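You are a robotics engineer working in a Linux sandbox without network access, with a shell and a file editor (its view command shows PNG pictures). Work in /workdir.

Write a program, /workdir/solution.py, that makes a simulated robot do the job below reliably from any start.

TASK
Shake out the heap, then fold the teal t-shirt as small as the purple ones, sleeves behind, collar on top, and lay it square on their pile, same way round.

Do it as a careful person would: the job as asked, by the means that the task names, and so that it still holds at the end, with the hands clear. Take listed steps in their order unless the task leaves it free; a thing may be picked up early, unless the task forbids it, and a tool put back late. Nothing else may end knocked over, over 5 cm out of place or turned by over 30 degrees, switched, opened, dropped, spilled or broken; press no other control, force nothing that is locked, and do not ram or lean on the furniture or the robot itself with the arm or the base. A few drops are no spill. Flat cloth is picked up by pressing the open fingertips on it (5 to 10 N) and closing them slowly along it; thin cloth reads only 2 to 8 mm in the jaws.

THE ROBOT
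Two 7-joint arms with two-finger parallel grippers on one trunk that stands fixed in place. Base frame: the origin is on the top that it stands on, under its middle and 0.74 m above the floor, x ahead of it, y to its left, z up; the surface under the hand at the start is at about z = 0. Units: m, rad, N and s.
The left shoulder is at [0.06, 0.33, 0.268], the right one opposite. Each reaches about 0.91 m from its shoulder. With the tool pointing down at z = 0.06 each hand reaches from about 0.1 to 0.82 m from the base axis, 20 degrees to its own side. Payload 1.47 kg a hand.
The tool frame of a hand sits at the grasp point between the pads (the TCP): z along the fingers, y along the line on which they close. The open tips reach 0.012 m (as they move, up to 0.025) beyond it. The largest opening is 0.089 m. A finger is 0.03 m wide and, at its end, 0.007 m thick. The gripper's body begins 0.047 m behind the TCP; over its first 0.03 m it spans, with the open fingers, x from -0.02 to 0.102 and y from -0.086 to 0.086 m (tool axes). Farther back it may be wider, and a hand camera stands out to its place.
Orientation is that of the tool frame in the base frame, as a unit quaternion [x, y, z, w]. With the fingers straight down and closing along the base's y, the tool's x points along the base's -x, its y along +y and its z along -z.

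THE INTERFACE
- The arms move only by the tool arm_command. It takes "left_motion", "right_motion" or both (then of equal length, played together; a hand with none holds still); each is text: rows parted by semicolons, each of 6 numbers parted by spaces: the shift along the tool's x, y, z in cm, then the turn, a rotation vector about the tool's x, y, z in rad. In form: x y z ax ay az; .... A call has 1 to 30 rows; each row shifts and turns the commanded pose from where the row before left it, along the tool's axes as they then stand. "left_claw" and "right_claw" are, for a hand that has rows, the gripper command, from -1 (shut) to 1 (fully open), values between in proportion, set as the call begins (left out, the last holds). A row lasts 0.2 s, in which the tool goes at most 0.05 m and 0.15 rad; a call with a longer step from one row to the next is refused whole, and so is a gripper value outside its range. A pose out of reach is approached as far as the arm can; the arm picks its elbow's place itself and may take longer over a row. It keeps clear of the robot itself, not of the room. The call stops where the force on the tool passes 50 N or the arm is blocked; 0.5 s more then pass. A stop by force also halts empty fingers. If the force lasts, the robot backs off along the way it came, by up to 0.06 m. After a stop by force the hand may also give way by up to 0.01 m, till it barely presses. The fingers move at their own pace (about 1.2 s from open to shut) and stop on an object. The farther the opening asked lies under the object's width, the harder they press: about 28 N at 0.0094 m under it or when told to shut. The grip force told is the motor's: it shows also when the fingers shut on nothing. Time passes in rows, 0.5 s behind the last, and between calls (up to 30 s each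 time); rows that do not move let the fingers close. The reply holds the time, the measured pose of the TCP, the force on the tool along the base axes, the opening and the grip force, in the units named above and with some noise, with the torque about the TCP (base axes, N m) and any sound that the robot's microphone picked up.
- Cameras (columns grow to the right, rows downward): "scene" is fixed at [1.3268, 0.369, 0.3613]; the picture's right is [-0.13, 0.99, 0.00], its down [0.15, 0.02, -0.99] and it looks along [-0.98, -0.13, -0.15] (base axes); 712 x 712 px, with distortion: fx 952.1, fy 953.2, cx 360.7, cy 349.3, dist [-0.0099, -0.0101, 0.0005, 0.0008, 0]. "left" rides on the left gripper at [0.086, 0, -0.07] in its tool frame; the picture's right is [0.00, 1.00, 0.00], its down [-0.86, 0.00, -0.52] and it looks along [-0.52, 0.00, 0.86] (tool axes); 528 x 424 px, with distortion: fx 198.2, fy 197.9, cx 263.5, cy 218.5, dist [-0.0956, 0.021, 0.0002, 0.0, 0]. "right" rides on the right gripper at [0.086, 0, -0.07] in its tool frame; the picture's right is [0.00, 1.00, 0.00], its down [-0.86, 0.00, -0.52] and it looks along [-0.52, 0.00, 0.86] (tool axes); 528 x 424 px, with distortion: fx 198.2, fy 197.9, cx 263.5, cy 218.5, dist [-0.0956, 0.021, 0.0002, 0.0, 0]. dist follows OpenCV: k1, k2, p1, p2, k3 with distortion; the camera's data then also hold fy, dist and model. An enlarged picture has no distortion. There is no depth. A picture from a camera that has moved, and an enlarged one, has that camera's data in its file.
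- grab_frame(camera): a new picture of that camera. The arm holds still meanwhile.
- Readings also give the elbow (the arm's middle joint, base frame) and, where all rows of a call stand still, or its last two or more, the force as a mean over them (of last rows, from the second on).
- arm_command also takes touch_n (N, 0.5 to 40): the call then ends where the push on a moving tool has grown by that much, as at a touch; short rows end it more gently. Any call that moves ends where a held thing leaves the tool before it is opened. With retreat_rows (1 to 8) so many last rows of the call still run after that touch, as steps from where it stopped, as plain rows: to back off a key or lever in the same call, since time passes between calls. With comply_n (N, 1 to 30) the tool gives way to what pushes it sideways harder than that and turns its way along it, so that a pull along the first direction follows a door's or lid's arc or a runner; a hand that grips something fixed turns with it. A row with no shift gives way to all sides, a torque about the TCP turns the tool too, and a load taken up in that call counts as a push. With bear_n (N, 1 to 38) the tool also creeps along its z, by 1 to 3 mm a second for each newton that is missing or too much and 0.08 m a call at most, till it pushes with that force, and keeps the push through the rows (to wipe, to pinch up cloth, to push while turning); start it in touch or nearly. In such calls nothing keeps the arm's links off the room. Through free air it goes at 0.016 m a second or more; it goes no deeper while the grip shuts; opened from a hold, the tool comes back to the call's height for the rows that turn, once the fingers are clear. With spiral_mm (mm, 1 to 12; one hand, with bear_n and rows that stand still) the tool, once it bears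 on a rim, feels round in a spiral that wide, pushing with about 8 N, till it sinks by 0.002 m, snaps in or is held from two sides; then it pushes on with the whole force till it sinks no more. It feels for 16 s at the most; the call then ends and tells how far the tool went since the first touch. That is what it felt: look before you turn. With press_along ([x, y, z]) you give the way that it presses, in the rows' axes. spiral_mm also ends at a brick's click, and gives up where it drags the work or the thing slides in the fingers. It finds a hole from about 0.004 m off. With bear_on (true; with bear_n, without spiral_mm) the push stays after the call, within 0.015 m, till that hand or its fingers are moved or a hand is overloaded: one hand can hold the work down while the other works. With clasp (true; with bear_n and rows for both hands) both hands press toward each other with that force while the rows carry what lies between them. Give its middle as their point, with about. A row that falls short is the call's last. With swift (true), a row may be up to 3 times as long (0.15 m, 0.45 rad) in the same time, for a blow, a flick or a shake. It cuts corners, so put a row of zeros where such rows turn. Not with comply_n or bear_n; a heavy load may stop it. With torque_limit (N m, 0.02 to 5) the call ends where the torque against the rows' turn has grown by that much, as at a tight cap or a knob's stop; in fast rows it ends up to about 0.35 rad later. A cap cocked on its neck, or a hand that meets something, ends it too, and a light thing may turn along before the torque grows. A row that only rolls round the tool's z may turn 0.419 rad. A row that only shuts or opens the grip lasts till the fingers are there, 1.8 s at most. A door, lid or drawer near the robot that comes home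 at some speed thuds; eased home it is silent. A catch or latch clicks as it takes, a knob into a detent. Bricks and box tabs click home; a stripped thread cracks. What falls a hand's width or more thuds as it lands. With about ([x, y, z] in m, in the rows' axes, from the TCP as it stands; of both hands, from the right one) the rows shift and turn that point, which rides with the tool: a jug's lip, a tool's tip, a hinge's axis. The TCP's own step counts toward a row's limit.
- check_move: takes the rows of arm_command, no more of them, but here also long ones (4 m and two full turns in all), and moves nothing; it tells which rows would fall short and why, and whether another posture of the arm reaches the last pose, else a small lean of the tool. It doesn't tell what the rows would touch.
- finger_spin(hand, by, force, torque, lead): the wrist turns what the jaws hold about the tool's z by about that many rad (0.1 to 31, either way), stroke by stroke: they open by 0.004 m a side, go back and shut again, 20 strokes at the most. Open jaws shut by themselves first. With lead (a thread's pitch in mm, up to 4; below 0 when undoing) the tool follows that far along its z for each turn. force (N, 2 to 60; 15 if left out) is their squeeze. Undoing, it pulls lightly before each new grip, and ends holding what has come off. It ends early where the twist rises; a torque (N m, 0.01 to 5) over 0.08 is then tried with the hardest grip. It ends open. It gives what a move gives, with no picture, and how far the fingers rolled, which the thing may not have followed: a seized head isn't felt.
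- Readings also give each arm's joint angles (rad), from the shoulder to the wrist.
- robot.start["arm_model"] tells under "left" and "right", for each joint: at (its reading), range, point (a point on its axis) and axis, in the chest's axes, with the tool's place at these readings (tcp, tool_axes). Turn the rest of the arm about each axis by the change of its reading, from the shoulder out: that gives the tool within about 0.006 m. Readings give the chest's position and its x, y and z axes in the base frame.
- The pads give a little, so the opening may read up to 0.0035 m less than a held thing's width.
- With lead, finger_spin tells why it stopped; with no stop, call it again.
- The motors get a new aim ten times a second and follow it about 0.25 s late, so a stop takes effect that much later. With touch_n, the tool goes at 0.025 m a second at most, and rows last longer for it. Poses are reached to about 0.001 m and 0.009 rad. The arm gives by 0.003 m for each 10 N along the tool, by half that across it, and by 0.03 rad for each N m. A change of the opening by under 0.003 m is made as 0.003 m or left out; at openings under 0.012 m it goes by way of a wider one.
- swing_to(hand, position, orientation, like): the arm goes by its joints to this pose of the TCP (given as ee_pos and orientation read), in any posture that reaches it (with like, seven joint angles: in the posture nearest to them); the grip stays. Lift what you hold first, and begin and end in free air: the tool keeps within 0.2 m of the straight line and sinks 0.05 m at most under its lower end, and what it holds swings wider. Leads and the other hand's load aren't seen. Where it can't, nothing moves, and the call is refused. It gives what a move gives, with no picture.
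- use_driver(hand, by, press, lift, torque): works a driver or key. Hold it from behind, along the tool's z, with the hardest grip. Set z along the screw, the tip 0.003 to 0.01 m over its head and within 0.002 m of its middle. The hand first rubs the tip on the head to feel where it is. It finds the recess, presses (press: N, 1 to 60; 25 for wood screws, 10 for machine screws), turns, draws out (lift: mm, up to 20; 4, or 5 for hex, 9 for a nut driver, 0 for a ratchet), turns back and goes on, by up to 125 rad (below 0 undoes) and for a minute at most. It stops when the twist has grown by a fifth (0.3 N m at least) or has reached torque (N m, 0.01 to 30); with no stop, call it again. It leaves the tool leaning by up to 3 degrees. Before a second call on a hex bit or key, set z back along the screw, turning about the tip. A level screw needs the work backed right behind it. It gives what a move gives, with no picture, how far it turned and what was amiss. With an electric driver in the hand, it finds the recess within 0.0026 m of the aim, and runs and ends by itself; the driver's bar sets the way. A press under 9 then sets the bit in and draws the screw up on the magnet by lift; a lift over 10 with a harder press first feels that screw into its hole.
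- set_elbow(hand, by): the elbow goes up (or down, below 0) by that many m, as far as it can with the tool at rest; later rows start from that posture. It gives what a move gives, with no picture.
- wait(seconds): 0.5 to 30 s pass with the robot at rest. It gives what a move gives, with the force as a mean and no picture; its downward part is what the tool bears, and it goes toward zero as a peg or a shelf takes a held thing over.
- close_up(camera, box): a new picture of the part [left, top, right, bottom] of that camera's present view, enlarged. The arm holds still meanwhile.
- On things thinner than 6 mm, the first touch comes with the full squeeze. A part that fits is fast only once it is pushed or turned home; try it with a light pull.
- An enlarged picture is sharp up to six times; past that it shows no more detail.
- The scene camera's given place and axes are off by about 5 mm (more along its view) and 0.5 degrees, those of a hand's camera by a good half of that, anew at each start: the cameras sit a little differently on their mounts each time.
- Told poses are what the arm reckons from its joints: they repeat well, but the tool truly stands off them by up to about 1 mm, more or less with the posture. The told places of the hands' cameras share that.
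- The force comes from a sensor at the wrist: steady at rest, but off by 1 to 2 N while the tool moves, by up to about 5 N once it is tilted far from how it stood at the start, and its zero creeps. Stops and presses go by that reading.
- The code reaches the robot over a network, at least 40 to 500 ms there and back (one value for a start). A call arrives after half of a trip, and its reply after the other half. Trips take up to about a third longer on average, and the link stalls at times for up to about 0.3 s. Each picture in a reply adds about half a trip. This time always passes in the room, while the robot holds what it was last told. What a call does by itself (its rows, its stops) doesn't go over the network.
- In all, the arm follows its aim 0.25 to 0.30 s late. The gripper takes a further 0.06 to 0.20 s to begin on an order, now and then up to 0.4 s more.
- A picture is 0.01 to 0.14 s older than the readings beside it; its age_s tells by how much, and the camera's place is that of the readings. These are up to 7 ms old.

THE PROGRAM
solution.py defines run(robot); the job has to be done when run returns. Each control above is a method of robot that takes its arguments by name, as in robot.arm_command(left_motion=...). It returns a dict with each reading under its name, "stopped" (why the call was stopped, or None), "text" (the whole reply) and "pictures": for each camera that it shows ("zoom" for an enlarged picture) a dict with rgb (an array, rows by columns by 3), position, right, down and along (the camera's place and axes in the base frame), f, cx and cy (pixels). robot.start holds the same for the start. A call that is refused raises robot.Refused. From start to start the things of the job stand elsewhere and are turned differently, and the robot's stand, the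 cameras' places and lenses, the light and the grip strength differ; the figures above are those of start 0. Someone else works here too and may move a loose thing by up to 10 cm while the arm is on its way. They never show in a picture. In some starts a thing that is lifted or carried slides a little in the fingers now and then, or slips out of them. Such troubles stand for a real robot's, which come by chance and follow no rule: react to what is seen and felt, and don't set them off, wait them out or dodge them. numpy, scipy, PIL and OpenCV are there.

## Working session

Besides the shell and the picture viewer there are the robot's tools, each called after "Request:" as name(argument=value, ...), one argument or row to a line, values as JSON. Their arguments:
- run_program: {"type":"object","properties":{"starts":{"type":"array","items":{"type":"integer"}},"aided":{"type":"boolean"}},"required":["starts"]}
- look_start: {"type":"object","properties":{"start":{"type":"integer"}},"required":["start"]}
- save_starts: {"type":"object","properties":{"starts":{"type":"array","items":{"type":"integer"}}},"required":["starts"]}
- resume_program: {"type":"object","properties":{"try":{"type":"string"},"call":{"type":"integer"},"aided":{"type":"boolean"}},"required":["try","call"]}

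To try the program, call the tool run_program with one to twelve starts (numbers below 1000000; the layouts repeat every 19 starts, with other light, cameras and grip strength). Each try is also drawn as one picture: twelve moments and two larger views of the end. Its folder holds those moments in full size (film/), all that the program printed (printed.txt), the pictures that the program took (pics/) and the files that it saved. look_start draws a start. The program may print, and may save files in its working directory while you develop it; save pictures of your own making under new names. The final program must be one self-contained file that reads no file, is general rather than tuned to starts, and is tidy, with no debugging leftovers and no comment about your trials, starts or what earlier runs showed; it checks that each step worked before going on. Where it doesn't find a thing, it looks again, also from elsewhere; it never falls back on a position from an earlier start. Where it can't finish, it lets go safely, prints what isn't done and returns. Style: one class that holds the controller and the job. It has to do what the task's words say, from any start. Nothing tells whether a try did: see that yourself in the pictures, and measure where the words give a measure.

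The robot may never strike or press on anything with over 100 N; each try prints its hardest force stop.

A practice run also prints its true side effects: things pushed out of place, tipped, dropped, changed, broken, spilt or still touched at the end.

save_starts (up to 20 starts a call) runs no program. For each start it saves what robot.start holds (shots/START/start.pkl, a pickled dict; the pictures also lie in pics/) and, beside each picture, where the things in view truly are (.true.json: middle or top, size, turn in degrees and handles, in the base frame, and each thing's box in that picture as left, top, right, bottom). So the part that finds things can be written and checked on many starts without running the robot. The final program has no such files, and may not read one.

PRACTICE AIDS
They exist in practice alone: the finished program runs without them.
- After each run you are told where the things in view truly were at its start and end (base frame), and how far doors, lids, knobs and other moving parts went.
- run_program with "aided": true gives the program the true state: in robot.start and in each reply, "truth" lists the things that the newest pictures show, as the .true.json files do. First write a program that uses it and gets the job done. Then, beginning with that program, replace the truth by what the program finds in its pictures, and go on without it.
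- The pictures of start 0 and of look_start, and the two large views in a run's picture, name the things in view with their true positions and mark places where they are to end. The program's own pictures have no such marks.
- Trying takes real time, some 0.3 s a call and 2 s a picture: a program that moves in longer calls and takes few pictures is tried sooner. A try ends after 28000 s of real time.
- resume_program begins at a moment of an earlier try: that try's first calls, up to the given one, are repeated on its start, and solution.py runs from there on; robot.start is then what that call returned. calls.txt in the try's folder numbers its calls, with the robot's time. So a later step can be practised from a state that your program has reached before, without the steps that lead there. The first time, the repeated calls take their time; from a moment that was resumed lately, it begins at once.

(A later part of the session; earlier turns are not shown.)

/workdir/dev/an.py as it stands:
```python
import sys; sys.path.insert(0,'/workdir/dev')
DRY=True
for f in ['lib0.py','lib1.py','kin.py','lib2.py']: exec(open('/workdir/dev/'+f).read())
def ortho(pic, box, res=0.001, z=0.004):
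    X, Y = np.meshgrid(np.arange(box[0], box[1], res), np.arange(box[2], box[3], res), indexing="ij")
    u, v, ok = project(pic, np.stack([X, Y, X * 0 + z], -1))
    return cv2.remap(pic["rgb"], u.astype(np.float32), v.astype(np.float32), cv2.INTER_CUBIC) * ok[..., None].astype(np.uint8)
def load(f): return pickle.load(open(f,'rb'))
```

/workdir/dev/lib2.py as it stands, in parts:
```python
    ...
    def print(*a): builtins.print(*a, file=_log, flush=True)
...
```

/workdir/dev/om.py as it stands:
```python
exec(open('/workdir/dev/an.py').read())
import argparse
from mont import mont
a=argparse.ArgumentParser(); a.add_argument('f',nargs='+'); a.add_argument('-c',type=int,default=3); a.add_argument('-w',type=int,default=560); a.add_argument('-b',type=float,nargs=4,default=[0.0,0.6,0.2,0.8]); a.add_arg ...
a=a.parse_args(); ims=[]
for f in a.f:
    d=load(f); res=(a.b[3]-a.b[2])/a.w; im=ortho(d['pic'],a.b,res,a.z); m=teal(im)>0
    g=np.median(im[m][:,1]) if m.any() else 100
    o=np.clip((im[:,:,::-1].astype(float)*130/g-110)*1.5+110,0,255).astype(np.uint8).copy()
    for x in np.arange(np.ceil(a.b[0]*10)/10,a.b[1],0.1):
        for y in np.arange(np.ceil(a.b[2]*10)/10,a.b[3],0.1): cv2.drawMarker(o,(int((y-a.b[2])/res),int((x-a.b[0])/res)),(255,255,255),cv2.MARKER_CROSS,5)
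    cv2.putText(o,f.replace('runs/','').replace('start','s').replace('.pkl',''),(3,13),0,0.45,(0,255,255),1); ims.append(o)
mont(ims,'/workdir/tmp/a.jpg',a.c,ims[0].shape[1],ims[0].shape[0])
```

```bash
cd /workdir; for k in 0 1 2 3; do d=runs/017_start$k; echo "=== $d"; grep -v '^  #.*t=' $d/log.txt | grep -v '^> pinch' | grep -v '^    ' | grep -v '^  File' | sed 's/{.own_corners.*//' | cut -c1-150; done
```

```text
=== runs/017_start0
  #3 PIC v_01 left 
= fit_creased Fit(O=(0.327,0.416) th=0 n=0 off=1.000 sc=0.000)
> drag [G((0.243,0.495) in-23)] 
  #15 PIC v_02 left 
= fit_creased Fit(O=(0.321,0.310) th=104 n=90 off=-0.000 sc=0.731)
> spread [{1:G((0.345,0.297) in85) 0:G((0.337,0.749) in-92)} 0.442 (0.235,0.260) 1.658] 
  #30 PIC v_03 left 
= fit_creased Fit(O=(0.512,0.437) th=175 n=6 off=0.088 sc=0.925)
= print 0
= match 0.489
> spread_by_shoulder [plan Fit(O=(0.512,0.437) th=175 n=6 off=0.088 sc=0.925) 1.000] 
> spread [{1:G((0.209,0.259) in27) 0:G((0.202,0.709) in-63)} 0.445 (0.273,0.280) 2.037] 
  REFUSED swing_to it found no way there; nothing moved
  REFUSED swing_to it found no way there; nothing moved
! pinch failed: it found no way there; nothing moved
! spread failed: it found no way there; nothing moved
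! spread_by_shoulder failed: it found no way there; nothing moved
> recover [] 
  #40 PIC v_04 left 
= fit_creased Fit(O=(0.511,0.436) th=174 n=7 off=0.086 sc=0.925)
= print 0
= match 0.443
> spread_by_shoulder [plan Fit(O=(0.511,0.436) th=174 n=7 off=0.086 sc=0.925) 1.000] 
> spread [{1:G((0.209,0.259) in27) 0:G((0.201,0.709) in-61)} 0.445 (0.273,0.280) 2.037] 
  REFUSED swing_to it found no way there; nothing moved
  REFUSED swing_to it found no way there; nothing moved
! pinch failed: it found no way there; nothing moved
! spread failed: it found no way there; nothing moved
! spread_by_shoulder failed: it found no way there; nothing moved
> recover [] 
  #50 PIC v_05 left 
= fit_creased Fit(O=(0.512,0.436) th=175 n=6 off=0.087 sc=0.925)
= print 0
= match 0.477
> spread_by_shoulder [plan Fit(O=(0.512,0.436) th=175 n=6 off=0.087 sc=0.925) 1.000] 
> spread [{1:G((0.210,0.258) in27) 0:G((0.203,0.707) in-63)} 0.445 (0.273,0.280) 2.037] 
  REFUSED swing_to it found no way there; nothing moved
  REFUSED swing_to it found no way there; nothing moved
! pinch failed: it found no way there; nothing moved
! spread failed: it found no way there; nothing moved
! spread_by_shoulder failed: it found no way there; nothing moved
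> recover [] 
  #60 PIC v_06 left 
= fit_creased Fit(O=(0.512,0.435) th=175 n=6 off=0.087 sc=0.925)
= print 0
= match 0.454
> spread_by_shoulder [plan Fit(O=(0.512,0.435) th=175 n=6 off=0.087 sc=0.925) 1.000] 
> spread [{1:G((0.210,0.257) in27) 0:G((0.202,0.707) in-62)} 0.445 (0.273,0.280) 2.037] 
  REFUSED swing_to it found no way there; nothing moved
  REFUSED swing_to it found no way there; nothing moved
! pinch failed: it found no way there; nothing moved
! spread failed: it found no way there; nothing moved
! spread_by_shoulder failed: it found no way there; nothing moved
> recover [] 
  #70 PIC v_07 left 
= fit_creased Fit(O=(0.511,0.436) th=175 n=6 off=0.088 sc=0.924)
= print 0
= match 0.492
> spread_by_shoulder [plan Fit(O=(0.511,0.436) th=175 n=6 off=0.088 sc=0.924) 1.000] 
> spread [{1:G((0.209,0.259) in27) 0:G((0.202,0.707) in-63)} 0.445 (0.273,0.280) 2.037] 
  REFUSED swing_to it found no way there; nothing moved
  REFUSED swing_to it found no way there; nothing moved
! pinch failed: it found no way there; nothing moved
! spread failed: it found no way there; nothing moved
! spread_by_shoulder failed: it found no way there; nothing moved
> recover [] 
  #80 PIC v_08 left 
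= fit_creased Fit(O=(0.512,0.436) th=175 n=6 off=0.087 sc=0.925)
= print 0
= match 0.436
> spread_by_shoulder [plan Fit(O=(0.512,0.436) th=175 n=6 off=0.087 sc=0.925) 1.000] 
> spread [{1:G((0.209,0.258) in27) 0:G((0.203,0.707) in-62)} 0.445 (0.273,0.280) 2.037] 
  REFUSED swing_to it found no way there; nothing moved
  REFUSED swing_to it found no way there; nothing moved
! pinch failed: it found no way there; nothing moved
! spread failed: it found no way there; nothing moved
! spread_by_shoulder failed: it found no way there; nothing moved
> recover [] 
  #90 PIC v_09 right 
= print 30
= find_pile [(0.321,0.047) (0.997,0.083)]
=== runs/017_start1
  #3 PIC v_01 left 
= fit_creased Fit(O=(0.207,0.404) th=-44 n=-85 off=-0.007 sc=0.574)
> drag [G((0.316,0.511) in-110)] 
  #15 PIC v_02 left 
= fit_creased Fit(O=(0.290,0.722) th=-86 n=-91 off=0.001 sc=0.702)
> spread [{1:G((0.353,0.289) in87) 0:G((0.386,0.753) in-103)} 0.455 (0.235,0.260) 1.658] 
! pinch failed: the cloth is not in the fingers
! spread failed: the cloth is not in the fingers
> recover [] 
  #29 PIC v_03 left 
= fit_creased Fit(O=(0.284,0.719) th=-85 n=-90 off=0.000 sc=0.708)
> drag [G((0.353,0.293) in85)] 
  #41 PIC v_04 left 
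= fit_creased Fit(O=(0.298,0.736) th=-87 n=-90 off=0.001 sc=0.637)
> spread [{1:G((0.354,0.283) in107) 0:G((0.344,0.751) in-89)} 0.457 (0.235,0.260) 1.658] 
  #56 PIC v_05 left 
= fit_creased Fit(O=(0.099,0.627) th=-37 n=-137 off=0.036 sc=0.855)
= print 257
= match 0.964
> spread_by_side [plan Fit(O=(0.099,0.627) th=-37 n=-137 off=0.036 sc=0.855) 1 G((0.487,0.636) in-134)] 
> spread_by_shoulder [plan Fit(O=(0.099,0.627) th=-37 n=-137 off=0.036 sc=0.855) 1] 
> drag [G((0.487,0.636) in-134)] 
  #68 PIC v_06 left 
= fit_creased Fit(O=(0.256,0.714) th=-82 n=-90 off=0.000 sc=0.716)
> spread [{1:G((0.342,0.291) in90) 0:G((0.357,0.739) in-63)} 0.438 (0.235,0.260) 1.658] 
  #83 PIC v_07 left 
= fit_creased Fit(O=(0.492,0.524) th=-175 n=-0 off=0.085 sc=0.955)
= print 0
= match 0.769
> spread_by_shoulder [plan Fit(O=(0.492,0.524) th=-175 n=-0 off=0.085 sc=0.955) 1.000] 
> spread [{1:G((0.210,0.279) in38) 0:G((0.217,0.721) in-97)} 0.445 (0.273,0.280) 2.037] 
  REFUSED swing_to it found no way there; nothing moved
  REFUSED swing_to it found no way there; nothing moved
! pinch failed: it found no way there; nothing moved
! spread failed: it found no way there; nothing moved
! spread_by_shoulder failed: it found no way there; nothing moved
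> recover [] 
  #93 PIC v_08 left 
= fit_creased Fit(O=(0.492,0.524) th=-175 n=-1 off=0.086 sc=0.957)
= print 0
= match 0.756
> spread_by_shoulder [plan Fit(O=(0.492,0.524) th=-175 n=-1 off=0.086 sc=0.957) 1.000] 
> spread [{1:G((0.207,0.275) in38) 0:G((0.220,0.722) in-102)} 0.445 (0.273,0.280) 2.037] 
  REFUSED swing_to it found no way there; nothing moved
  REFUSED swing_to it found no way there; nothing moved
! pinch failed: it found no way there; nothing moved
! spread failed: it found no way there; nothing moved
! spread_by_shoulder failed: it found no way there; nothing moved
> recover [] 
  #103 PIC v_09 right 
= print 472
= find_pile [(0.319,0.001) (0.985,0.171)]
=== runs/017_start2
  #3 PIC v_01 left 
= fit_creased Fit(O=(0.299,0.535) th=-44 n=93 off=0.004 sc=0.585)
> drag [G((0.407,0.330) in136)] 
  #15 PIC v_02 left 
= fit_creased Fit(O=(0.287,0.715) th=-86 n=-89 off=-0.001 sc=0.692)
> spread [{1:G((0.342,0.283) in73) 0:G((0.429,0.745) in-114)} 0.460 (0.235,0.260) 1.658] 
  #30 PIC v_03 left 
= fit_creased Fit(O=(0.089,0.615) th=-38 n=-139 off=0.057 sc=0.928)
= print 0
= match 0.466
> spread_by_shoulder [plan Fit(O=(0.089,0.615) th=-38 n=-139 off=0.057 sc=0.928) -1.000] 
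> spread [{1:G((0.262,0.274) in109) 0:G((0.487,0.615) in-139)} 0.389 (0.212,0.314) 1.943] 
  #45 PIC v_04 left 
= fit_creased Fit(O=(0.444,0.571) th=-162 n=1 off=0.102 sc=0.938)
= print 327
= match 0.719
> spread_by_side [plan Fit(O=(0.444,0.571) th=-162 n=1 off=0.102 sc=0.938) 1 G((0.237,0.275) in99)] 
> spread [{1:G((0.252,0.280) in138) 0:G((0.474,0.413) in108)} 0.303 (0.185,0.262) 1.972] 
  #61 PIC v_05 left 
= fit_creased Fit(O=(0.163,0.628) th=-54 n=-82 off=0.063 sc=0.920)
= print 0
= match 0.000
> spread_by_shoulder [plan Fit(O=(0.163,0.628) th=-54 n=-82 off=0.063 sc=0.920) -1.000] 
> spread [{1:G((0.232,0.297) in93) 0:G((0.543,0.523) in-146)} 0.389 (0.212,0.314) 1.943] 
  REFUSED swing_to it found no way there; nothing moved
  REFUSED swing_to it found no way there; nothing moved
! pinch failed: it found no way there; nothing moved
! spread failed: it found no way there; nothing moved
! spread_by_shoulder failed: it found no way there; nothing moved
> recover [] 
  #71 PIC v_06 left 
= fit_creased Fit(O=(0.168,0.632) th=-55 n=-81 off=0.067 sc=0.919)
= print 0
= match 0.000
> spread_by_shoulder [plan Fit(O=(0.168,0.632) th=-55 n=-81 off=0.067 sc=0.919) -1.000] 
> spread [{1:G((0.232,0.301) in92) 0:G((0.543,0.522) in-148)} 0.389 (0.212,0.314) 1.943] 
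  REFUSED swing_to it found no way there; nothing moved
  REFUSED swing_to it found no way there; nothing moved
! pinch failed: it found no way there; nothing moved
! spread failed: it found no way there; nothing moved
! spread_by_shoulder failed: it found no way there; nothing moved
> recover [] 
  #81 PIC v_07 left 
= fit_creased Fit(O=(0.167,0.630) th=-55 n=-81 off=0.066 sc=0.919)
= print 0
= match 0.000
> spread_by_shoulder [plan Fit(O=(0.167,0.630) th=-55 n=-81 off=0.066 sc=0.919) -1.000] 
> spread [{1:G((0.233,0.299) in93) 0:G((0.543,0.522) in-147)} 0.389 (0.212,0.314) 1.943] 
  REFUSED swing_to it found no way there; nothing moved
  REFUSED swing_to it found no way there; nothing moved
! pinch failed: it found no way there; nothing moved
! spread failed: it found no way there; nothing moved
! spread_by_shoulder failed: it found no way there; nothing moved
> recover [] 
  #91 PIC v_08 left 
= fit_creased Fit(O=(0.169,0.633) th=-55 n=-81 off=0.067 sc=0.919)
= print 0
= match 0.000
> spread_by_shoulder [plan Fit(O=(0.169,0.633) th=-55 n=-81 off=0.067 sc=0.919) -1.000] 
> spread [{1:G((0.231,0.301) in92) 0:G((0.543,0.522) in-148)} 0.389 (0.212,0.314) 1.943] 
  REFUSED swing_to it found no way there; nothing moved
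  REFUSED swing_to it found no way there; nothing moved
! pinch failed: it found no way there; nothing moved
! spread failed: it found no way there; nothing moved
! spread_by_shoulder failed: it found no way there; nothing moved
> recover [] 
  #101 PIC v_09 right 
  #103 PIC v_10 right 
= print 457
= find_pile [(0.355,0.085) (0.982,0.187)]
=== runs/017_start3
  #3 PIC v_01 left 
= fit_creased Fit(O=(0.296,0.529) th=-44 n=89 off=-0.001 sc=0.600)
> drag [G((0.409,0.329) in137)] 
  #15 PIC v_02 left 
= fit_creased Fit(O=(0.319,0.733) th=-96 n=-90 off=0.001 sc=0.729)
> spread [{1:G((0.335,0.295) in76) 0:G((0.441,0.735) in-119)} 0.443 (0.235,0.260) 1.658] 
  #30 PIC v_03 left 
= fit_creased Fit(O=(0.097,0.608) th=-38 n=-138 off=0.053 sc=0.912)
= print 0
= match 0.418
> spread_by_shoulder [plan Fit(O=(0.097,0.608) th=-38 n=-138 off=0.053 sc=0.912) -1.000] 
> spread [{1:G((0.271,0.259) in109) 0:G((0.498,0.609) in-138)} 0.389 (0.212,0.314) 1.943] 
  #45 PIC v_04 left 
= fit_creased Fit(O=(0.456,0.573) th=-161 n=-2 off=0.112 sc=0.950)
= print 489
= match 0.830
> spread_by_side [plan Fit(O=(0.456,0.573) th=-161 n=-2 off=0.112 sc=0.950) 1 G((0.240,0.261) in100)] 
> spread [{1:G((0.255,0.267) in139) 0:G((0.488,0.416) in109)} 0.303 (0.185,0.262) 1.972] 
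  #61 PIC v_05 left 
= fit_creased Fit(O=(0.160,0.620) th=-55 n=-81 off=0.049 sc=0.935)
= print 0
= match 0.000
> spread_by_shoulder [plan Fit(O=(0.160,0.620) th=-55 n=-81 off=0.049 sc=0.935) -1] 
> spread [{1:G((0.226,0.289) in93) 0:G((0.543,0.512) in-147)} 0.389 (0.212,0.314) 1.943] 
  REFUSED swing_to it found no way there; nothing moved
  REFUSED swing_to it found no way there; nothing moved
! pinch failed: it found no way there; nothing moved
! spread failed: it found no way there; nothing moved
! spread_by_shoulder failed: it found no way there; nothing moved
> recover [] 
  #71 PIC v_06 left 
= fit_creased Fit(O=(0.159,0.620) th=-54 n=-81 off=0.049 sc=0.934)
= print 0
= match 0.000
> spread_by_shoulder [plan Fit(O=(0.159,0.620) th=-54 n=-81 off=0.049 sc=0.934) -1] 
> spread [{1:G((0.227,0.289) in93) 0:G((0.543,0.513) in-146)} 0.389 (0.212,0.314) 1.943] 
  REFUSED swing_to it found no way there; nothing moved
  REFUSED swing_to it found no way there; nothing moved
! pinch failed: it found no way there; nothing moved
! spread failed: it found no way there; nothing moved
! spread_by_shoulder failed: it found no way there; nothing moved
> recover [] 
  #81 PIC v_07 left 
= fit_creased Fit(O=(0.161,0.622) th=-55 n=-80 off=0.050 sc=0.934)
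= print 0
= match 0.000
> spread_by_shoulder [plan Fit(O=(0.161,0.622) th=-55 n=-80 off=0.050 sc=0.934) -1.000] 
> spread [{1:G((0.226,0.291) in93) 0:G((0.543,0.513) in-146)} 0.389 (0.212,0.314) 1.943] 
  REFUSED swing_to it found no way there; nothing moved
  REFUSED swing_to it found no way there; nothing moved
! pinch failed: it found no way there; nothing moved
! spread failed: it found no way there; nothing moved
! spread_by_shoulder failed: it found no way there; nothing moved
> recover [] 
  #91 PIC v_08 left 
= fit_creased Fit(O=(0.159,0.620) th=-54 n=-81 off=0.049 sc=0.934)
= print 0
= match 0.000
> spread_by_shoulder [plan Fit(O=(0.159,0.620) th=-54 n=-81 off=0.049 sc=0.934) -1] 
> spread [{1:G((0.227,0.289) in93) 0:G((0.543,0.513) in-146)} 0.389 (0.212,0.314) 1.943] 
  REFUSED swing_to it found no way there; nothing moved
  REFUSED swing_to it found no way there; nothing moved
! pinch failed: it found no way there; nothing moved
! spread failed: it found no way there; nothing moved
! spread_by_shoulder failed: it found no way there; nothing moved
> recover [] 
  #101 PIC v_09 right 
= print 622
= find_pile [(0.309,0.050) (0.999,-0.042)]
```

```bash
cd /workdir; grep -n -B8 -A6 -m1 REFUSED runs/017_start0/log.txt | cut -c1-220; echo; grep -n -B8 -A6 -m1 REFUSED runs/017_start2/log.txt | cut -c1-220; for k in 4 5 6 8 9 10 11 12; do echo "== $k"; grep -v '^  #' runs/017_start$k/log.txt | grep -v '^> pinch' | grep -v '^    ' | grep -v '^  File' | grep -v '^! spread' | grep -v recover | awk '/REFUSED/{c++; if(c>=2) exit} {print}' | sed 's/\[plan Fit.*)//' | cut -c1-130; done
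```

```text
45-  #30 PIC v_03 left {'own_corners': [[0.492, 0.269, 0.005], [0.523, 0.592, 0.01], [0.194, 0.698, 0.006], [0.227, 0.294, 0.03]], 'neck': [0.326, 0.487, 0.006], 'top_z': 0.034, 'lies_open': 0.71}
46-= fit_creased Fit(O=(0.512,0.437) th=175 n=6 off=0.088 sc=0.925)
47-= print 0
48-= match 0.489
49-> spread_by_shoulder [plan Fit(O=(0.512,0.437) th=175 n=6 off=0.088 sc=0.925) 1.000] 
50-> spread [{1:G((0.209,0.259) in27) 0:G((0.202,0.709) in-63)} 0.445 (0.273,0.280) 2.037] 
51-> pinch [{1:[(0.209,0.259,0.033 y117 l0@0) (0.890,0.457)] 0:[(0.202,0.709,0.033 y27 l0@0) (0.459,-0.888)]}] 
52-  #31 t=63.6/316 swi l p=[0.202 0.709 0.133] F=[-0.1 -0.1 -0.1] w=0.0888 e=[0.07 0.36 0.56] q=[-1.2 -0.1 -0.   2.4 -0.   0.8 -0.7]
53:  REFUSED swing_to it found no way there; nothing moved
54-  #32 t=64.7/317 arm r p=[ 0.4   -0.1    0.291] F=[0.5 0.1 0.3] w=0.0249 e=[ 0.04 -0.33  0.56] q=[ 0.4 -0.2  0.2  2.1  0.   1.3 -0. ]
55-  REFUSED swing_to it found no way there; nothing moved
56-! pinch failed: it found no way there; nothing moved
57-! spread failed: it found no way there; nothing moved
58-! spread_by_shoulder failed: it found no way there; nothing moved
59-> recover [] 

107-  #61 PIC v_05 left {'own_corners': [[0.139, 0.613, 0.011], [0.294, 0.7, 0.002], [0.564, 0.501, 0.006], [0.392, 0.443, 0.02]], 'neck': [0.396, 0.309, 0.002], 'top_z': 0.035, 'lies_open': 0.67}
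108-= fit_creased Fit(O=(0.163,0.628) th=-54 n=-82 off=0.063 sc=0.920)
109-= print 0
110-= match 0.000
111-> spread_by_shoulder [plan Fit(O=(0.163,0.628) th=-54 n=-82 off=0.063 sc=0.920) -1.000] 
112-> spread [{1:G((0.232,0.297) in93) 0:G((0.543,0.523) in-146)} 0.389 (0.212,0.314) 1.943] 
113-> pinch [{1:[(0.232,0.297,0.033 y3 l0@0) (-0.057,0.998)] 0:[(0.543,0.523,0.033 y-56 l0@0) (-0.831,-0.556)]}] 
114-  #62 t=141.2/649 swi l p=[0.544 0.523 0.133] F=[ 0.1 -0.4  0.2] w=0.0888 e=[0.18 0.38 0.54] q=[-0.4  0.3  0.   2.  -0.   0.9 -1.4]
115:  REFUSED swing_to it found no way there; nothing moved
116-  #63 t=142.6/650 arm r p=[ 0.401 -0.1    0.29 ] F=[-0.4 -0.1  0.3] w=0.0256 e=[ 0.04 -0.33  0.57] q=[ 0.4 -0.2  0.2  2.1  0.   1.3 -0. ]
117-  REFUSED swing_to it found no way there; nothing moved
118-! pinch failed: it found no way there; nothing moved
119-! spread failed: it found no way there; nothing moved
120-! spread_by_shoulder failed: it found no way there; nothing moved
121-> recover [] 
== 4
= fit_creased Fit(O=(0.209,0.399) th=-42 n=-89 off=-0.001 sc=0.587)
> drag [G((0.324,0.509) in-110)] 
= fit_creased Fit(O=(0.462,0.380) th=135 n=50 off=-0.001 sc=0.815)
> spread [{1:G((0.358,0.279) in95) 0:G((0.389,0.763) in-104)} 0.475 (0.235,0.260) 1.658] 
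= fit_creased Fit(O=(0.086,0.622) th=-37 n=-136 off=0.049 sc=0.949)
= print 942
= match 0.928
> spread_by_side ] 
> spread_by_shoulder  1] 
> drag [G((0.478,0.632) in-136)] 
= fit_creased Fit(O=(0.474,0.731) th=-104 n=90 off=0.000 sc=0.671)
> spread [{1:G((0.351,0.287) in90) 0:G((0.407,0.759) in-95)} 0.466 (0.235,0.260) 1.658] 
= fit_creased Fit(O=(0.532,0.512) th=-176 n=-1 off=0.111 sc=0.939)
= print 955
= match 0.629
> spread_by_shoulder  1] 
> spread [{1:G((0.214,0.339) in36) 0:G((0.196,0.729) in-71)} 0.389 (0.212,0.314) 1.943] 
= fit_creased Fit(O=(0.452,0.569) th=-159 n=-0 off=0.114 sc=0.953)
= print 986
= match 0.776
> spread_by_side ] 
> spread [{1:G((0.269,0.249) in141) 0:G((0.492,0.410) in111)} 0.303 (0.185,0.262) 1.972] 
= fit_creased Fit(O=(0.170,0.614) th=-47 n=-89 off=0.089 sc=0.886)
= print 0
> fold_far_side  0.280 -0.349] 
> fold_far_side  0.020 0.349] 
> fold_in_half ] 
  STOPPED stopped in row 1 (right hand): the force on the tool passed its limit at 50 N (the readings are from after the stop); th
! fold_in_half failed: stopped in row 1 (right hand): the force on the tool passed its limit at 50 N (the readings are from after 
= fit_creased Fit(O=(0.354,0.493) th=-55 n=-18 off=0.013 sc=0.671)
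> drag [G((0.439,0.532) in-107)] 
= print 661
= find_pile [(0.341,0.054) (0.933,0.359)]
== 5
= fit_creased Fit(O=(0.257,0.305) th=15 n=-93 off=0.001 sc=0.511)
> drag [G((0.425,0.388) in155)] 
= fit_creased Fit(O=(0.330,0.264) th=98 n=90 off=0.001 sc=0.730)
> drag [G((0.379,0.655) in-97)] 
= fit_creased Fit(O=(0.487,0.695) th=-105 n=90 off=-0.000 sc=0.699)
> spread [{1:G((0.340,0.298) in78) 0:G((0.442,0.712) in-102)} 0.417 (0.235,0.260) 1.658] 
= fit_creased Fit(O=(0.137,0.668) th=-69 n=-111 off=0.033 sc=0.885)
= print 0
= match 0.000
> spread_by_shoulder  -1] 
> drag [G((0.361,0.591) in-157)] 
= fit_creased Fit(O=(0.262,0.747) th=-81 n=-90 off=0.001 sc=0.642)
> spread [{1:G((0.351,0.289) in89) 0:G((0.349,0.767) in-86)} 0.467 (0.235,0.260) 1.658] 
= fit_creased Fit(O=(0.087,0.339) th=53 n=132 off=0.024 sc=0.923)
= print 0
= match 0.955
> spread_by_side ] 
> spread_by_shoulder  -1] 
> drag [G((0.468,0.440) in157)] 
= fit_creased Fit(O=(0.381,0.337) th=76 n=-90 off=-0.000 sc=0.751)
> spread [{1:G((0.349,0.297) in90) 0:G((0.430,0.763) in-104)} 0.463 (0.235,0.260) 1.658] 
= fit_creased Fit(O=(0.523,0.503) th=-178 n=2 off=0.106 sc=0.951)
= print 1076
= match 0.709
> spread_by_shoulder  1] 
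> spread [{1:G((0.209,0.348) in34) 0:G((0.199,0.727) in-75)} 0.389 (0.212,0.314) 1.943] 
  REFUSED swing_to it found no way there; nothing moved
== 6
= fit_creased Fit(O=(0.197,0.382) th=-37 n=-93 off=0.000 sc=0.585)
> drag [G((0.314,0.507) in-104)] 
= fit_creased Fit(O=(0.104,0.616) th=-24 n=-148 off=0.004 sc=0.778)
> spread [{1:G((0.357,0.276) in92) 0:G((0.339,0.767) in-82)} 0.480 (0.235,0.260) 1.658] 
= fit_creased Fit(O=(0.105,0.630) th=-40 n=-135 off=0.055 sc=0.949)
= print 988
= match 0.885
> spread_by_side ] 
> spread_by_shoulder  1] 
> drag [G((0.503,0.617) in-141)] 
= fit_creased Fit(O=(0.461,0.330) th=97 n=-90 off=-0.001 sc=0.684)
> spread [{1:G((0.339,0.287) in87) 0:G((0.351,0.757) in-100)} 0.460 (0.235,0.260) 1.658] 
= fit_creased Fit(O=(0.519,0.534) th=-173 n=-3 off=0.102 sc=0.947)
= print 63
= match 0.666
> spread_by_shoulder  1] 
> spread [{1:G((0.215,0.343) in40) 0:G((0.196,0.729) in-78)} 0.389 (0.212,0.314) 1.943] 
= fit_creased Fit(O=(0.427,0.584) th=-156 n=-2 off=0.109 sc=0.953)
= print 145
= match 0.743
> spread_by_side ] 
> spread [{1:G((0.259,0.243) in144) 0:G((0.476,0.427) in114)} 0.303 (0.185,0.262) 1.972] 
! pinch failed: the cloth is not in the fingers
= fit_creased Fit(O=(0.416,0.580) th=-156 n=-2 off=0.096 sc=0.913)
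= print 144
= match 0.707
> spread_by_shoulder  1] 
> spread [{1:G((0.227,0.253) in57) 0:G((0.062,0.684) in-61)} 0.445 (0.273,0.280) 2.037] 
  REFUSED swing_to it found no way there; nothing moved
== 8
= fit_creased Fit(O=(0.198,0.401) th=-42 n=-90 off=-0.000 sc=0.581)
> drag [G((0.421,0.349) in148)] 
= fit_creased Fit(O=(0.296,0.300) th=94 n=90 off=-0.000 sc=0.721)
> spread [{1:G((0.304,0.301) in55) 0:G((0.383,0.727) in-97)} 0.423 (0.235,0.260) 1.658] 
= fit_creased Fit(O=(0.137,0.603) th=-39 n=-132 off=0.061 sc=0.851)
= print 0
= match 0.116
> spread_by_shoulder  -1.000] 
> spread [{1:G((0.303,0.258) in108) 0:G((0.532,0.598) in-139)} 0.389 (0.212,0.314) 1.943] 
= fit_creased Fit(O=(0.443,0.595) th=-159 n=-4 off=0.109 sc=0.903)
= print 324
= match 0.731
> spread_by_side ] 
> spread [{1:G((0.241,0.277) in141) 0:G((0.481,0.441) in111)} 0.303 (0.185,0.262) 1.972] 
= fit_creased Fit(O=(0.165,0.616) th=-54 n=-79 off=0.049 sc=0.836)
> drag [G((0.096,0.579) in8)] 
= fit_creased Fit(O=(0.657,0.543) th=-170 n=151 off=-0.002 sc=0.684)
> spread [{1:G((0.356,0.270) in104) 0:G((0.422,0.747) in-96)} 0.471 (0.235,0.260) 1.658] 
= fit_creased Fit(O=(0.133,0.352) th=44 n=137 off=0.070 sc=0.928)
= print 0
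= match 0.871
> spread_by_side ] 
> spread_by_shoulder  -1.000] 
> drag [G((0.532,0.394) in145)] 
= fit_creased Fit(O=(0.452,0.724) th=-97 n=91 off=0.002 sc=0.720)
> spread [{1:G((0.351,0.291) in88) 0:G((0.430,0.749) in-108)} 0.454 (0.235,0.260) 1.658] 
= print 486
= find_pile [(0.344,0.014) (0.994,0.110)]
== 9
= fit_creased Fit(O=(0.449,0.411) th=135 n=-92 off=0.002 sc=0.569)
> drag [G((0.432,0.392) in161)] 
= fit_creased Fit(O=(0.291,0.701) th=-89 n=-90 off=0.000 sc=0.706)
> drag [G((0.423,0.667) in-114)] 
= fit_creased Fit(O=(0.390,0.325) th=75 n=-90 off=0.001 sc=0.729)
> spread [{1:G((0.358,0.296) in76) 0:G((0.475,0.758) in-113)} 0.467 (0.235,0.260) 1.658] 
= fit_creased Fit(O=(0.117,0.627) th=-40 n=-135 off=0.065 sc=0.913)
= print 0
= match 0.544
> spread_by_shoulder  -1.000] 
> spread [{1:G((0.285,0.264) in108) 0:G((0.522,0.612) in-142)} 0.389 (0.212,0.314) 1.943] 
= fit_creased Fit(O=(0.455,0.606) th=-154 n=-6 off=0.122 sc=0.954)
= print 658
= match 0.728
> spread_by_side ] 
> spread [{1:G((0.279,0.261) in146) 0:G((0.507,0.456) in116)} 0.303 (0.185,0.262) 1.972] 
= fit_creased Fit(O=(0.165,0.613) th=-48 n=-86 off=0.069 sc=0.866)
= print 0
= match 0.000
> spread_by_shoulder  -1.000] 
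> spread [{1:G((0.271,0.293) in100) 0:G((0.543,0.556) in-143)} 0.389 (0.212,0.314) 1.943] 
! pinch failed: the cloth is not in the fingers
= fit_creased Fit(O=(0.182,0.629) th=-73 n=-59 off=-0.001 sc=0.879)
= print 0
= match 0.000
> spread_by_shoulder  -1] 
> drag [G((0.339,0.652) in-145)] 
= fit_creased Fit(O=(0.476,0.412) th=142 n=51 off=0.011 sc=0.913)
= print 0
= match 0.913
> spread_by_side ] 
> spread_by_shoulder  -1] 
> drag [G((0.379,0.797) in-116)] 
= print 540
= find_pile [(0.358,0.044) (0.970,0.243)]
== 10
= fit_creased Fit(O=(0.323,0.413) th=0 n=0 off=1.000 sc=0.000)
> drag [G((0.241,0.494) in-23)] 
= fit_creased Fit(O=(0.335,0.306) th=107 n=90 off=0.001 sc=0.717)
> spread [{1:G((0.343,0.295) in84) 0:G((0.342,0.737) in-91)} 0.431 (0.235,0.260) 1.658] 
= fit_creased Fit(O=(0.491,0.432) th=174 n=10 off=0.085 sc=0.944)
= print 0
= match 0.350
> spread_by_shoulder  1.000] 
> spread [{1:G((0.202,0.261) in27) 0:G((0.197,0.699) in-79)} 0.445 (0.273,0.280) 2.037] 
  REFUSED swing_to it found no way there; nothing moved
== 11
= fit_creased Fit(O=(0.204,0.395) th=-38 n=-90 off=0.000 sc=0.593)
> drag [G((0.320,0.513) in-110)] 
= fit_creased Fit(O=(0.328,0.337) th=97 n=90 off=-0.000 sc=0.697)
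> spread [{1:G((0.345,0.291) in83) 0:G((0.306,0.783) in-64)} 0.480 (0.235,0.260) 1.658] 
= fit_creased Fit(O=(0.087,0.622) th=-35 n=-141 off=0.063 sc=0.930)
= print 56
= match 0.889
> spread_by_side ] 
> spread_by_shoulder  1] 
> drag [G((0.484,0.644) in-135)] 
= fit_creased Fit(O=(0.401,0.328) th=80 n=-90 off=0.000 sc=0.656)
> spread [{1:G((0.348,0.291) in92) 0:G((0.420,0.759) in-102)} 0.463 (0.235,0.260) 1.658] 
= fit_creased Fit(O=(0.529,0.513) th=-177 n=-1 off=0.103 sc=0.897)
= print 282
= match 0.477
> spread_by_shoulder  1] 
> spread [{1:G((0.217,0.350) in36) 0:G((0.197,0.729) in-62)} 0.389 (0.212,0.314) 1.943] 
  REFUSED swing_to it found no way there; nothing moved
== 12
= fit_creased Fit(O=(0.208,0.440) th=-48 n=-88 off=-0.003 sc=0.577)
> drag [G((0.246,0.496) in-26)] 
= fit_creased Fit(O=(0.332,0.322) th=105 n=90 off=-0.000 sc=0.707)
> spread [{1:G((0.354,0.303) in89) 0:G((0.352,0.745) in-90)} 0.431 (0.235,0.260) 1.658] 
= fit_creased Fit(O=(0.508,0.443) th=177 n=7 off=0.089 sc=0.945)
= print 0
= match 0.412
> spread_by_shoulder  1.000] 
> spread [{1:G((0.212,0.251) in30) 0:G((0.201,0.701) in-75)} 0.445 (0.273,0.280) 2.037] 
  REFUSED swing_to it found no way there; nothing moved
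```

```bash
cd /workdir; ls runs/017_start4; python3 dev/om.py runs/017_start4/v_0{5,6,7,8,9}.pkl runs/017_start4/v_10.pkl runs/017_start2/v_0{4,5}.pkl runs/017_start3/v_0{4,5}.pkl runs/017_start8/v_0{4,5}.pkl runs/017_start9/v_0{5,6}.pkl -c 5 -w 380 -b 0 0.62 0.15 0.85; grep -n -A22 '> fold_in_half' runs/017_start4/log.txt | cut -c1-240
```

```text
calls.txt
film
film.png
log.txt
pics
printed.txt
solution.py
v_01.pkl
v_02.pkl
v_03.pkl
v_04.pkl
v_05.pkl
v_06.pkl
v_07.pkl
v_08.pkl
v_09.pkl
v_10.pkl
v_11.pkl
180:> fold_in_half [plan Fit(O=(0.170,0.614) th=-47 n=-89 off=0.089 sc=0.886)] 
181-> pinch [{1:[(0.376,0.281,0.033 y3 l15@3) (-0.060,0.998)] 0:[(0.510,0.395,0.033 y83 l0@0) (-0.993,0.114)]}] {elbow:1.000}
182-  #109 t=242.4/956 swi l p=[0.51  0.395 0.133] F=[-0.3  0.2 -0.2] w=0.0883 e=[0.14 0.33 0.56] q=[ 0.1  0.1 -0.3  2.2  0.   0.8  1.3]
183-  #110 t=244.8/957 swi r p=[0.349 0.279 0.132] F=[-0.4  0.2  0.1] w=0.0244 e=[ 0.14 -0.11  0.46] q=[ 1.2  0.7 -0.   1.3 -0.3  1.   1.3]
184-  #111 t=246.6/960 arm l p=[0.512 0.395 0.033] F=[ 0.  -0.3  0. ] w=0.0360 e=[0.2  0.33 0.53] q=[ 0.1  0.3 -0.2  2.3  0.2  0.6  1.2]
185-  #111 t=246.6/960 arm r p=[0.376 0.281 0.034] F=[-0.3  0.  -0.2] w=0.0356 e=[ 0.16 -0.09  0.41] q=[ 1.2  0.9 -0.   1.3 -0.3  0.8  1.3]
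186-  #112 t=247.9/966 arm l p=[0.512 0.395 0.029] F=[-1.3 -1.   6.9] w=0.0364 e=[0.2  0.33 0.53] q=[ 0.1  0.3 -0.2  2.3  0.2  0.5  1.2]
187-  #112 t=247.9/966 arm r p=[0.378 0.282 0.03 ] F=[-1.3  0.   5.2] w=0.0360 e=[ 0.16 -0.09  0.41] q=[ 1.2  0.9 -0.   1.3 -0.3  0.8  1.3]
188-  #113 t=249.7/977 arm l p=[0.496 0.397 0.029] F=[-0.1 -1.5  6.7] w=0.0015 e=[0.19 0.33 0.54] q=[ 0.1  0.3 -0.3  2.4  0.1  0.5  1.2]
189-  #113 t=249.7/977 arm r p=[0.378 0.3   0.031] F=[-0.2 -1.9  6.9] w=0.0020 e=[ 0.16 -0.08  0.39] q=[ 1.2  1.  -0.   1.2 -0.3  0.9  1.3]
190-  #114 t=252.5/1002 arm l p=[0.619 0.267 0.126] F=[-0.3 -0.3 -0.6] w=0.0015 e=[0.22 0.29 0.51] q=[ 0.3  0.4 -0.2  1.8  0.1  0.9  1.5]
191-  #114 t=252.5/1002 arm r p=[0.508 0.16  0.125] F=[ 0.3  0.4 -0.2] w=0.0020 e=[ 0.22 -0.17  0.46] q=[ 0.8  0.7  0.1  1.3 -0.1  1.   0.8]
192-  #115 t=255.5/1038 arm l p=[0.411 0.491 0.045] F=[-0.3 -0.2  0.1] w=0.0015 e=[0.14 0.35 0.56] q=[ 0.   0.1 -0.4  2.6  0.1  0.5  1. ]
193-  #115 t=255.5/1038 arm r p=[0.298 0.383 0.048] F=[-0.1  0.   0.8] w=0.0020 e=[ 0.16 -0.08  0.4 ] q=[ 1.2  1.   0.1  1.3 -0.1  0.5  1.3]
194-  #116 t=256.6/1048 arm l p=[0.411 0.491 0.045] F=[-0.3 -0.6  0. ] w=0.0248 e=[0.14 0.35 0.56] q=[ 0.   0.1 -0.4  2.6  0.1  0.5  1. ]
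195-  #116 t=256.6/1048 arm r p=[0.298 0.382 0.046] F=[-0.2  0.4 -0.2] w=0.0228 e=[ 0.16 -0.08  0.4 ] q=[ 1.1  1.   0.1  1.3 -0.1  0.5  1.3]
196-  STOPPED stopped in row 1 (right hand): the force on the tool passed its limit at 50 N (the readings are from after the stop); the commanded pose is now the measured one
197-! fold_in_half failed: stopped in row 1 (right hand): the force on the tool passed its limit at 50 N (the readings are from after the stop); the commanded pose is now the measured one
198-> recover [] 
199-  #117 t=259.0/1057 arm r p=[0.298 0.382 0.047] F=[-0.1  0.3  0.7] w=0.0300 e=[ 0.16 -0.08  0.4 ] q=[ 1.1  0.9  0.1  1.3 -0.1  0.5  1.3]
200-  #118 t=260.4/1063 arm r p=[0.337 0.383 0.158] F=[-0.7  0.2 -0.3] w=0.0300 e=[ 0.17 -0.11  0.44] q=[ 1.1  0.8  0.2  1.3 -0.1  0.6  1.2]
201-  #119 t=261.6/1067 arm l p=[0.411 0.491 0.045] F=[ 0.  -0.4 -0.3] w=0.0295 e=[0.14 0.35 0.56] q=[ 0.   0.1 -0.4  2.6  0.1  0.5  1. ]
202-  #120 t=263.0/1072 arm l p=[0.45  0.491 0.16 ] F=[-0.4  0.  -0.8] w=0.0295 e=[0.09 0.35 0.56] q=[ 0.  -0.1 -0.4  2.3 -0.   0.9  1.1]
```

View /workdir/tmp/a.jpg

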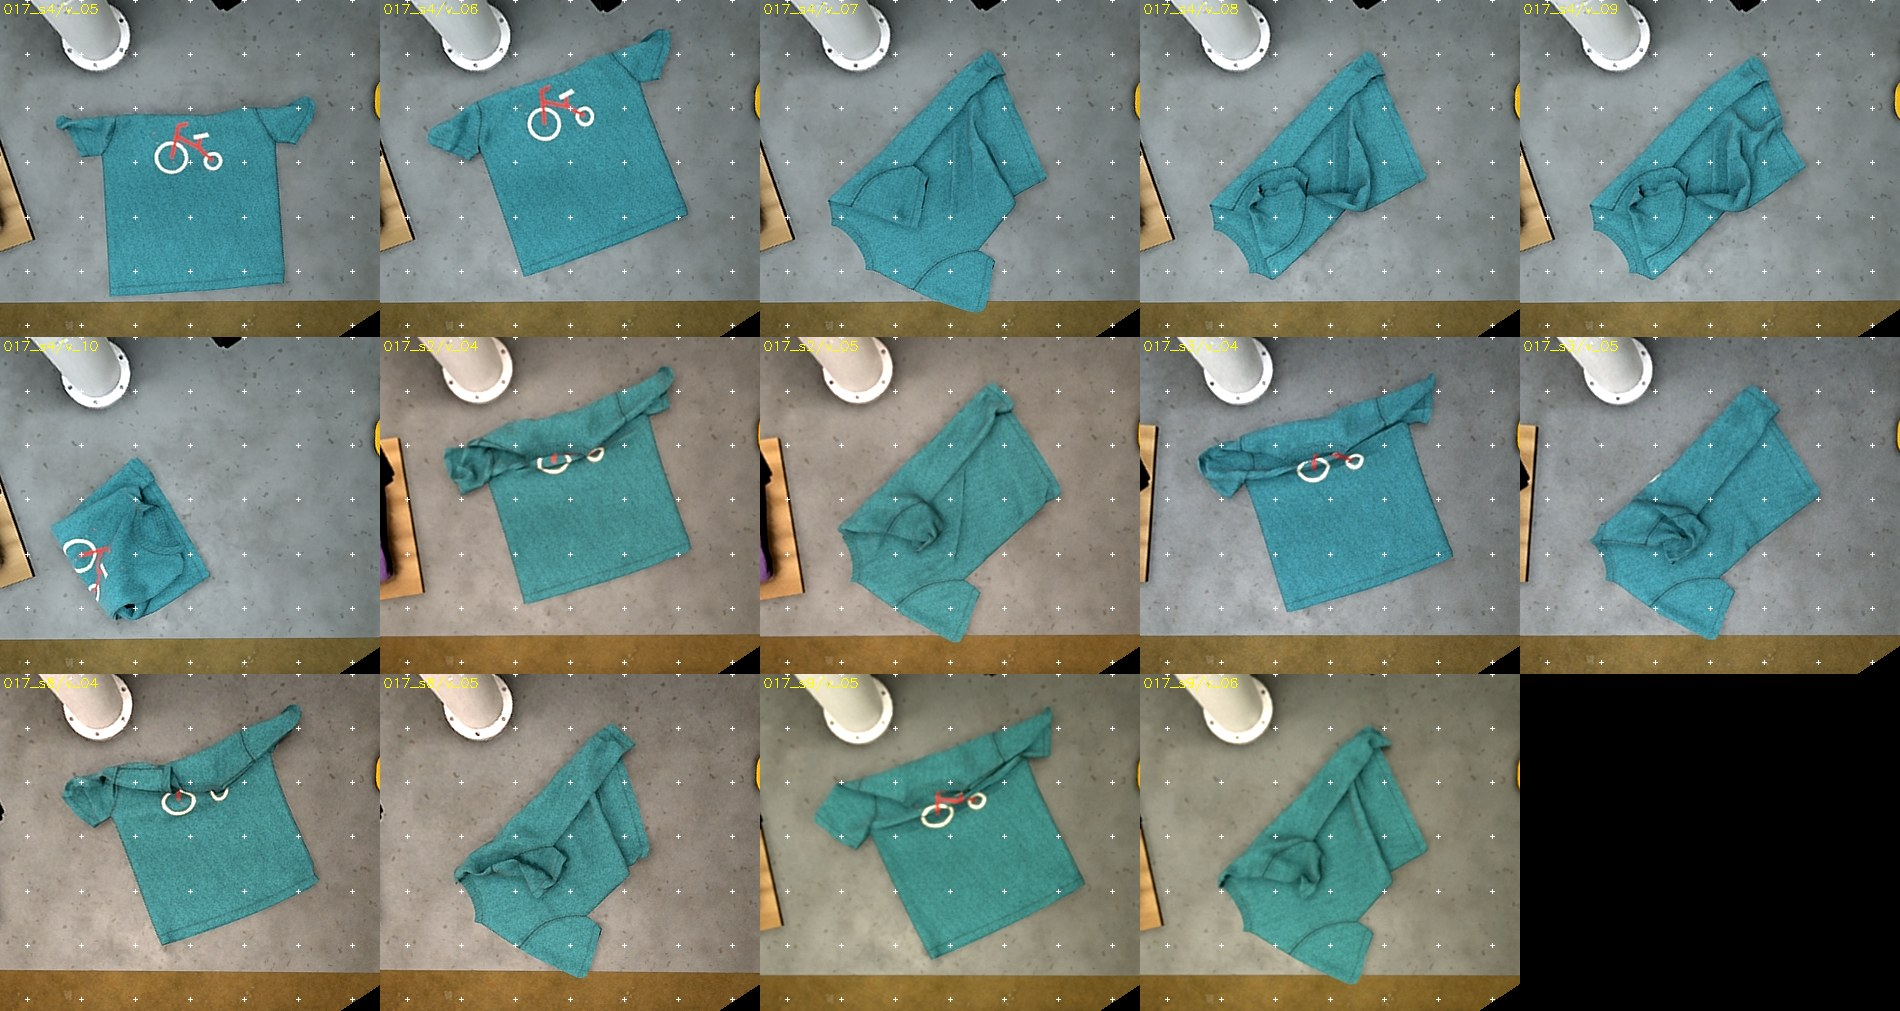

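```bash
cd /workdir; python3 dev/om.py runs/017_start4/v_0{7,8,9}.pkl runs/017_start4/v_10.pkl runs/017_start2/v_05.pkl runs/017_start9/v_06.pkl -c 3 -w 620 -b 0.05 0.6 0.2 0.78; python3 - <<'E'
import pickle,json
s=pickle.load(open('shots/0/start.pkl','rb'))
for h in ('left','right'):
    print([j['range'] for j in s['arm_model'][h]['joints']] if 'joints' in s['arm_model'][h] else s['arm_model'][h])
for k in ('07','08','09','10'):
    d=pickle.load(open('runs/017_start4/v_%s.pkl'%k,'rb'))
    print([o for o in d['truth'] if 'teal' in o['name']])
print([o for o in json.load(open([f for f in __import__('glob').glob('shots/0/pics/*scene.true.json')][0])) if 'purple' in str(o)] )
E
```

```text
{'at': [-1.03655, -0.5229, 0.5421, 2.10277, 0.26058, 1.49906, 2.56738], 'range': [[-3.05433, 3.05433], [-2.02458, 2.05949], [-3.05433, 3.05433], [-0.05236, 3.15905], [-3.05433, 3.05433], [-1.65806, 3.10669], [-3.05433, 3.05433]], 'point': [[0.06, 0.33, 0.0], [0.06, 0.33, 0.0], [-0.0145, 0.2041, 0.2539], [0.0286, 0.2238, 0.2763], [0.3308, 0.3955, 0.3267], [0.3308, 0.3955, 0.3267], [0.3946, 0.4369, 0.2298]], 'axis': [[0.0, 0.0, -1.0], [-0.8606, 0.5093, 0.0], [0.2543, 0.4298, -0.8664], [-0.5096, 0.8209, 0.2576], [-0.8374, -0.542, 0.0709], [-0.5434, 0.8395, 0.0007], [-0.0002, -0.001, 1.0]], 'slides': [False, False, False, False, False, False, False], 'tcp': [0.3946, 0.4371, 0.08], 'tool_axes': [[-1.0, -0.0002, -0.0002], [-0.0002, 1.0, 0.001], [0.0002, 0.001, -1.0]]}
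{'at': [0.7669, 0.06301, 0.08587, 1.73381, -0.00698, 1.34565, -2.28673], 'range': [[-3.05433, 3.05433], [-2.02458, 2.05949], [-3.05433, 3.05433], [-0.05236, 3.15905], [-3.05433, 3.05433], [-1.65806, 3.10669], [-3.05433, 3.05433]], 'point': [[0.06, -0.33, 0.0], [0.06, -0.33, 0.0], [0.0733, -0.3172, 0.2925], [0.1078, -0.2777, 0.2892], [0.3388, -0.0133, 0.288], [0.3388, -0.0133, 0.288], [0.3888, 0.0439, 0.1909]], 'axis': [[0.0, 0.0, 1.0], [-0.694, 0.72, 0.0], [0.0454, 0.0437, 0.998], [-0.753, 0.658, 0.0054], [0.6404, 0.7347, -0.2239], [-0.754, 0.6568, -0.0014], [0.0006, -0.0015, -1.0]], 'slides': [False, False, False, False, False, False, False], 'tcp': [0.3889, 0.0436, 0.0411], 'tool_axes': [[-1.0, 0.0006, -0.0006], [0.0006, 1.0, -0.0015], [0.0006, -0.0015, -1.0]]}
[{'name': 'teal painting t-shirt', 'centre': [0.334, 0.483, 0.005], 'corners': [[0.574, 0.549, 0.001], [0.325, 0.68, 0.002], [0.09, 0.578, 0.007], [0.366, 0.276, 0.006]], 'top_z': 0.025, 'own_corners': [[0.134, 0.606, 0.012], [0.325, 0.68, 0.002], [0.574, 0.549, 0.001], [0.416, 0.429, 0.007]], 'lies_open': 0.71, 'neck': [0.442, 0.323, 0.002]}]
[{'name': 'teal painting t-shirt', 'centre': [0.319, 0.467, 0.008], 'corners': [[0.512, 0.393, 0.003], [0.326, 0.68, 0.002], [0.09, 0.578, 0.007], [0.375, 0.279, 0.006]], 'top_z': 0.042, 'own_corners': [[0.134, 0.606, 0.012], [0.326, 0.68, 0.002], [0.364, 0.374, 0.034], [0.419, 0.434, 0.005]], 'lies_open': 0.56, 'neck': [0.449, 0.329, 0.002]}]
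[{'name': 'teal painting t-shirt', 'centre': [0.319, 0.468, 0.008], 'corners': [[0.512, 0.393, 0.003], [0.305, 0.678, 0.002], [0.099, 0.59, 0.006], [0.375, 0.279, 0.006]], 'top_z': 0.036, 'own_corners': [[0.146, 0.615, 0.012], [0.305, 0.678, 0.002], [0.364, 0.375, 0.034], [0.419, 0.434, 0.005]], 'lies_open': 0.55, 'neck': [0.449, 0.329, 0.002]}]
[{'name': 'teal painting t-shirt', 'centre': [0.385, 0.374, 0.013], 'corners': [[0.513, 0.369, 0.02], [0.437, 0.538, 0.002], [0.215, 0.404, 0.006], [0.343, 0.25, 0.019]], 'top_z': 0.057, 'own_corners': [[0.258, 0.438, 0.008], [0.437, 0.538, 0.002], [0.441, 0.35, 0.012], [0.418, 0.398, 0.023]], 'lies_open': 0.34, 'neck': [0.343, 0.458, 0.011]}]
[]
```

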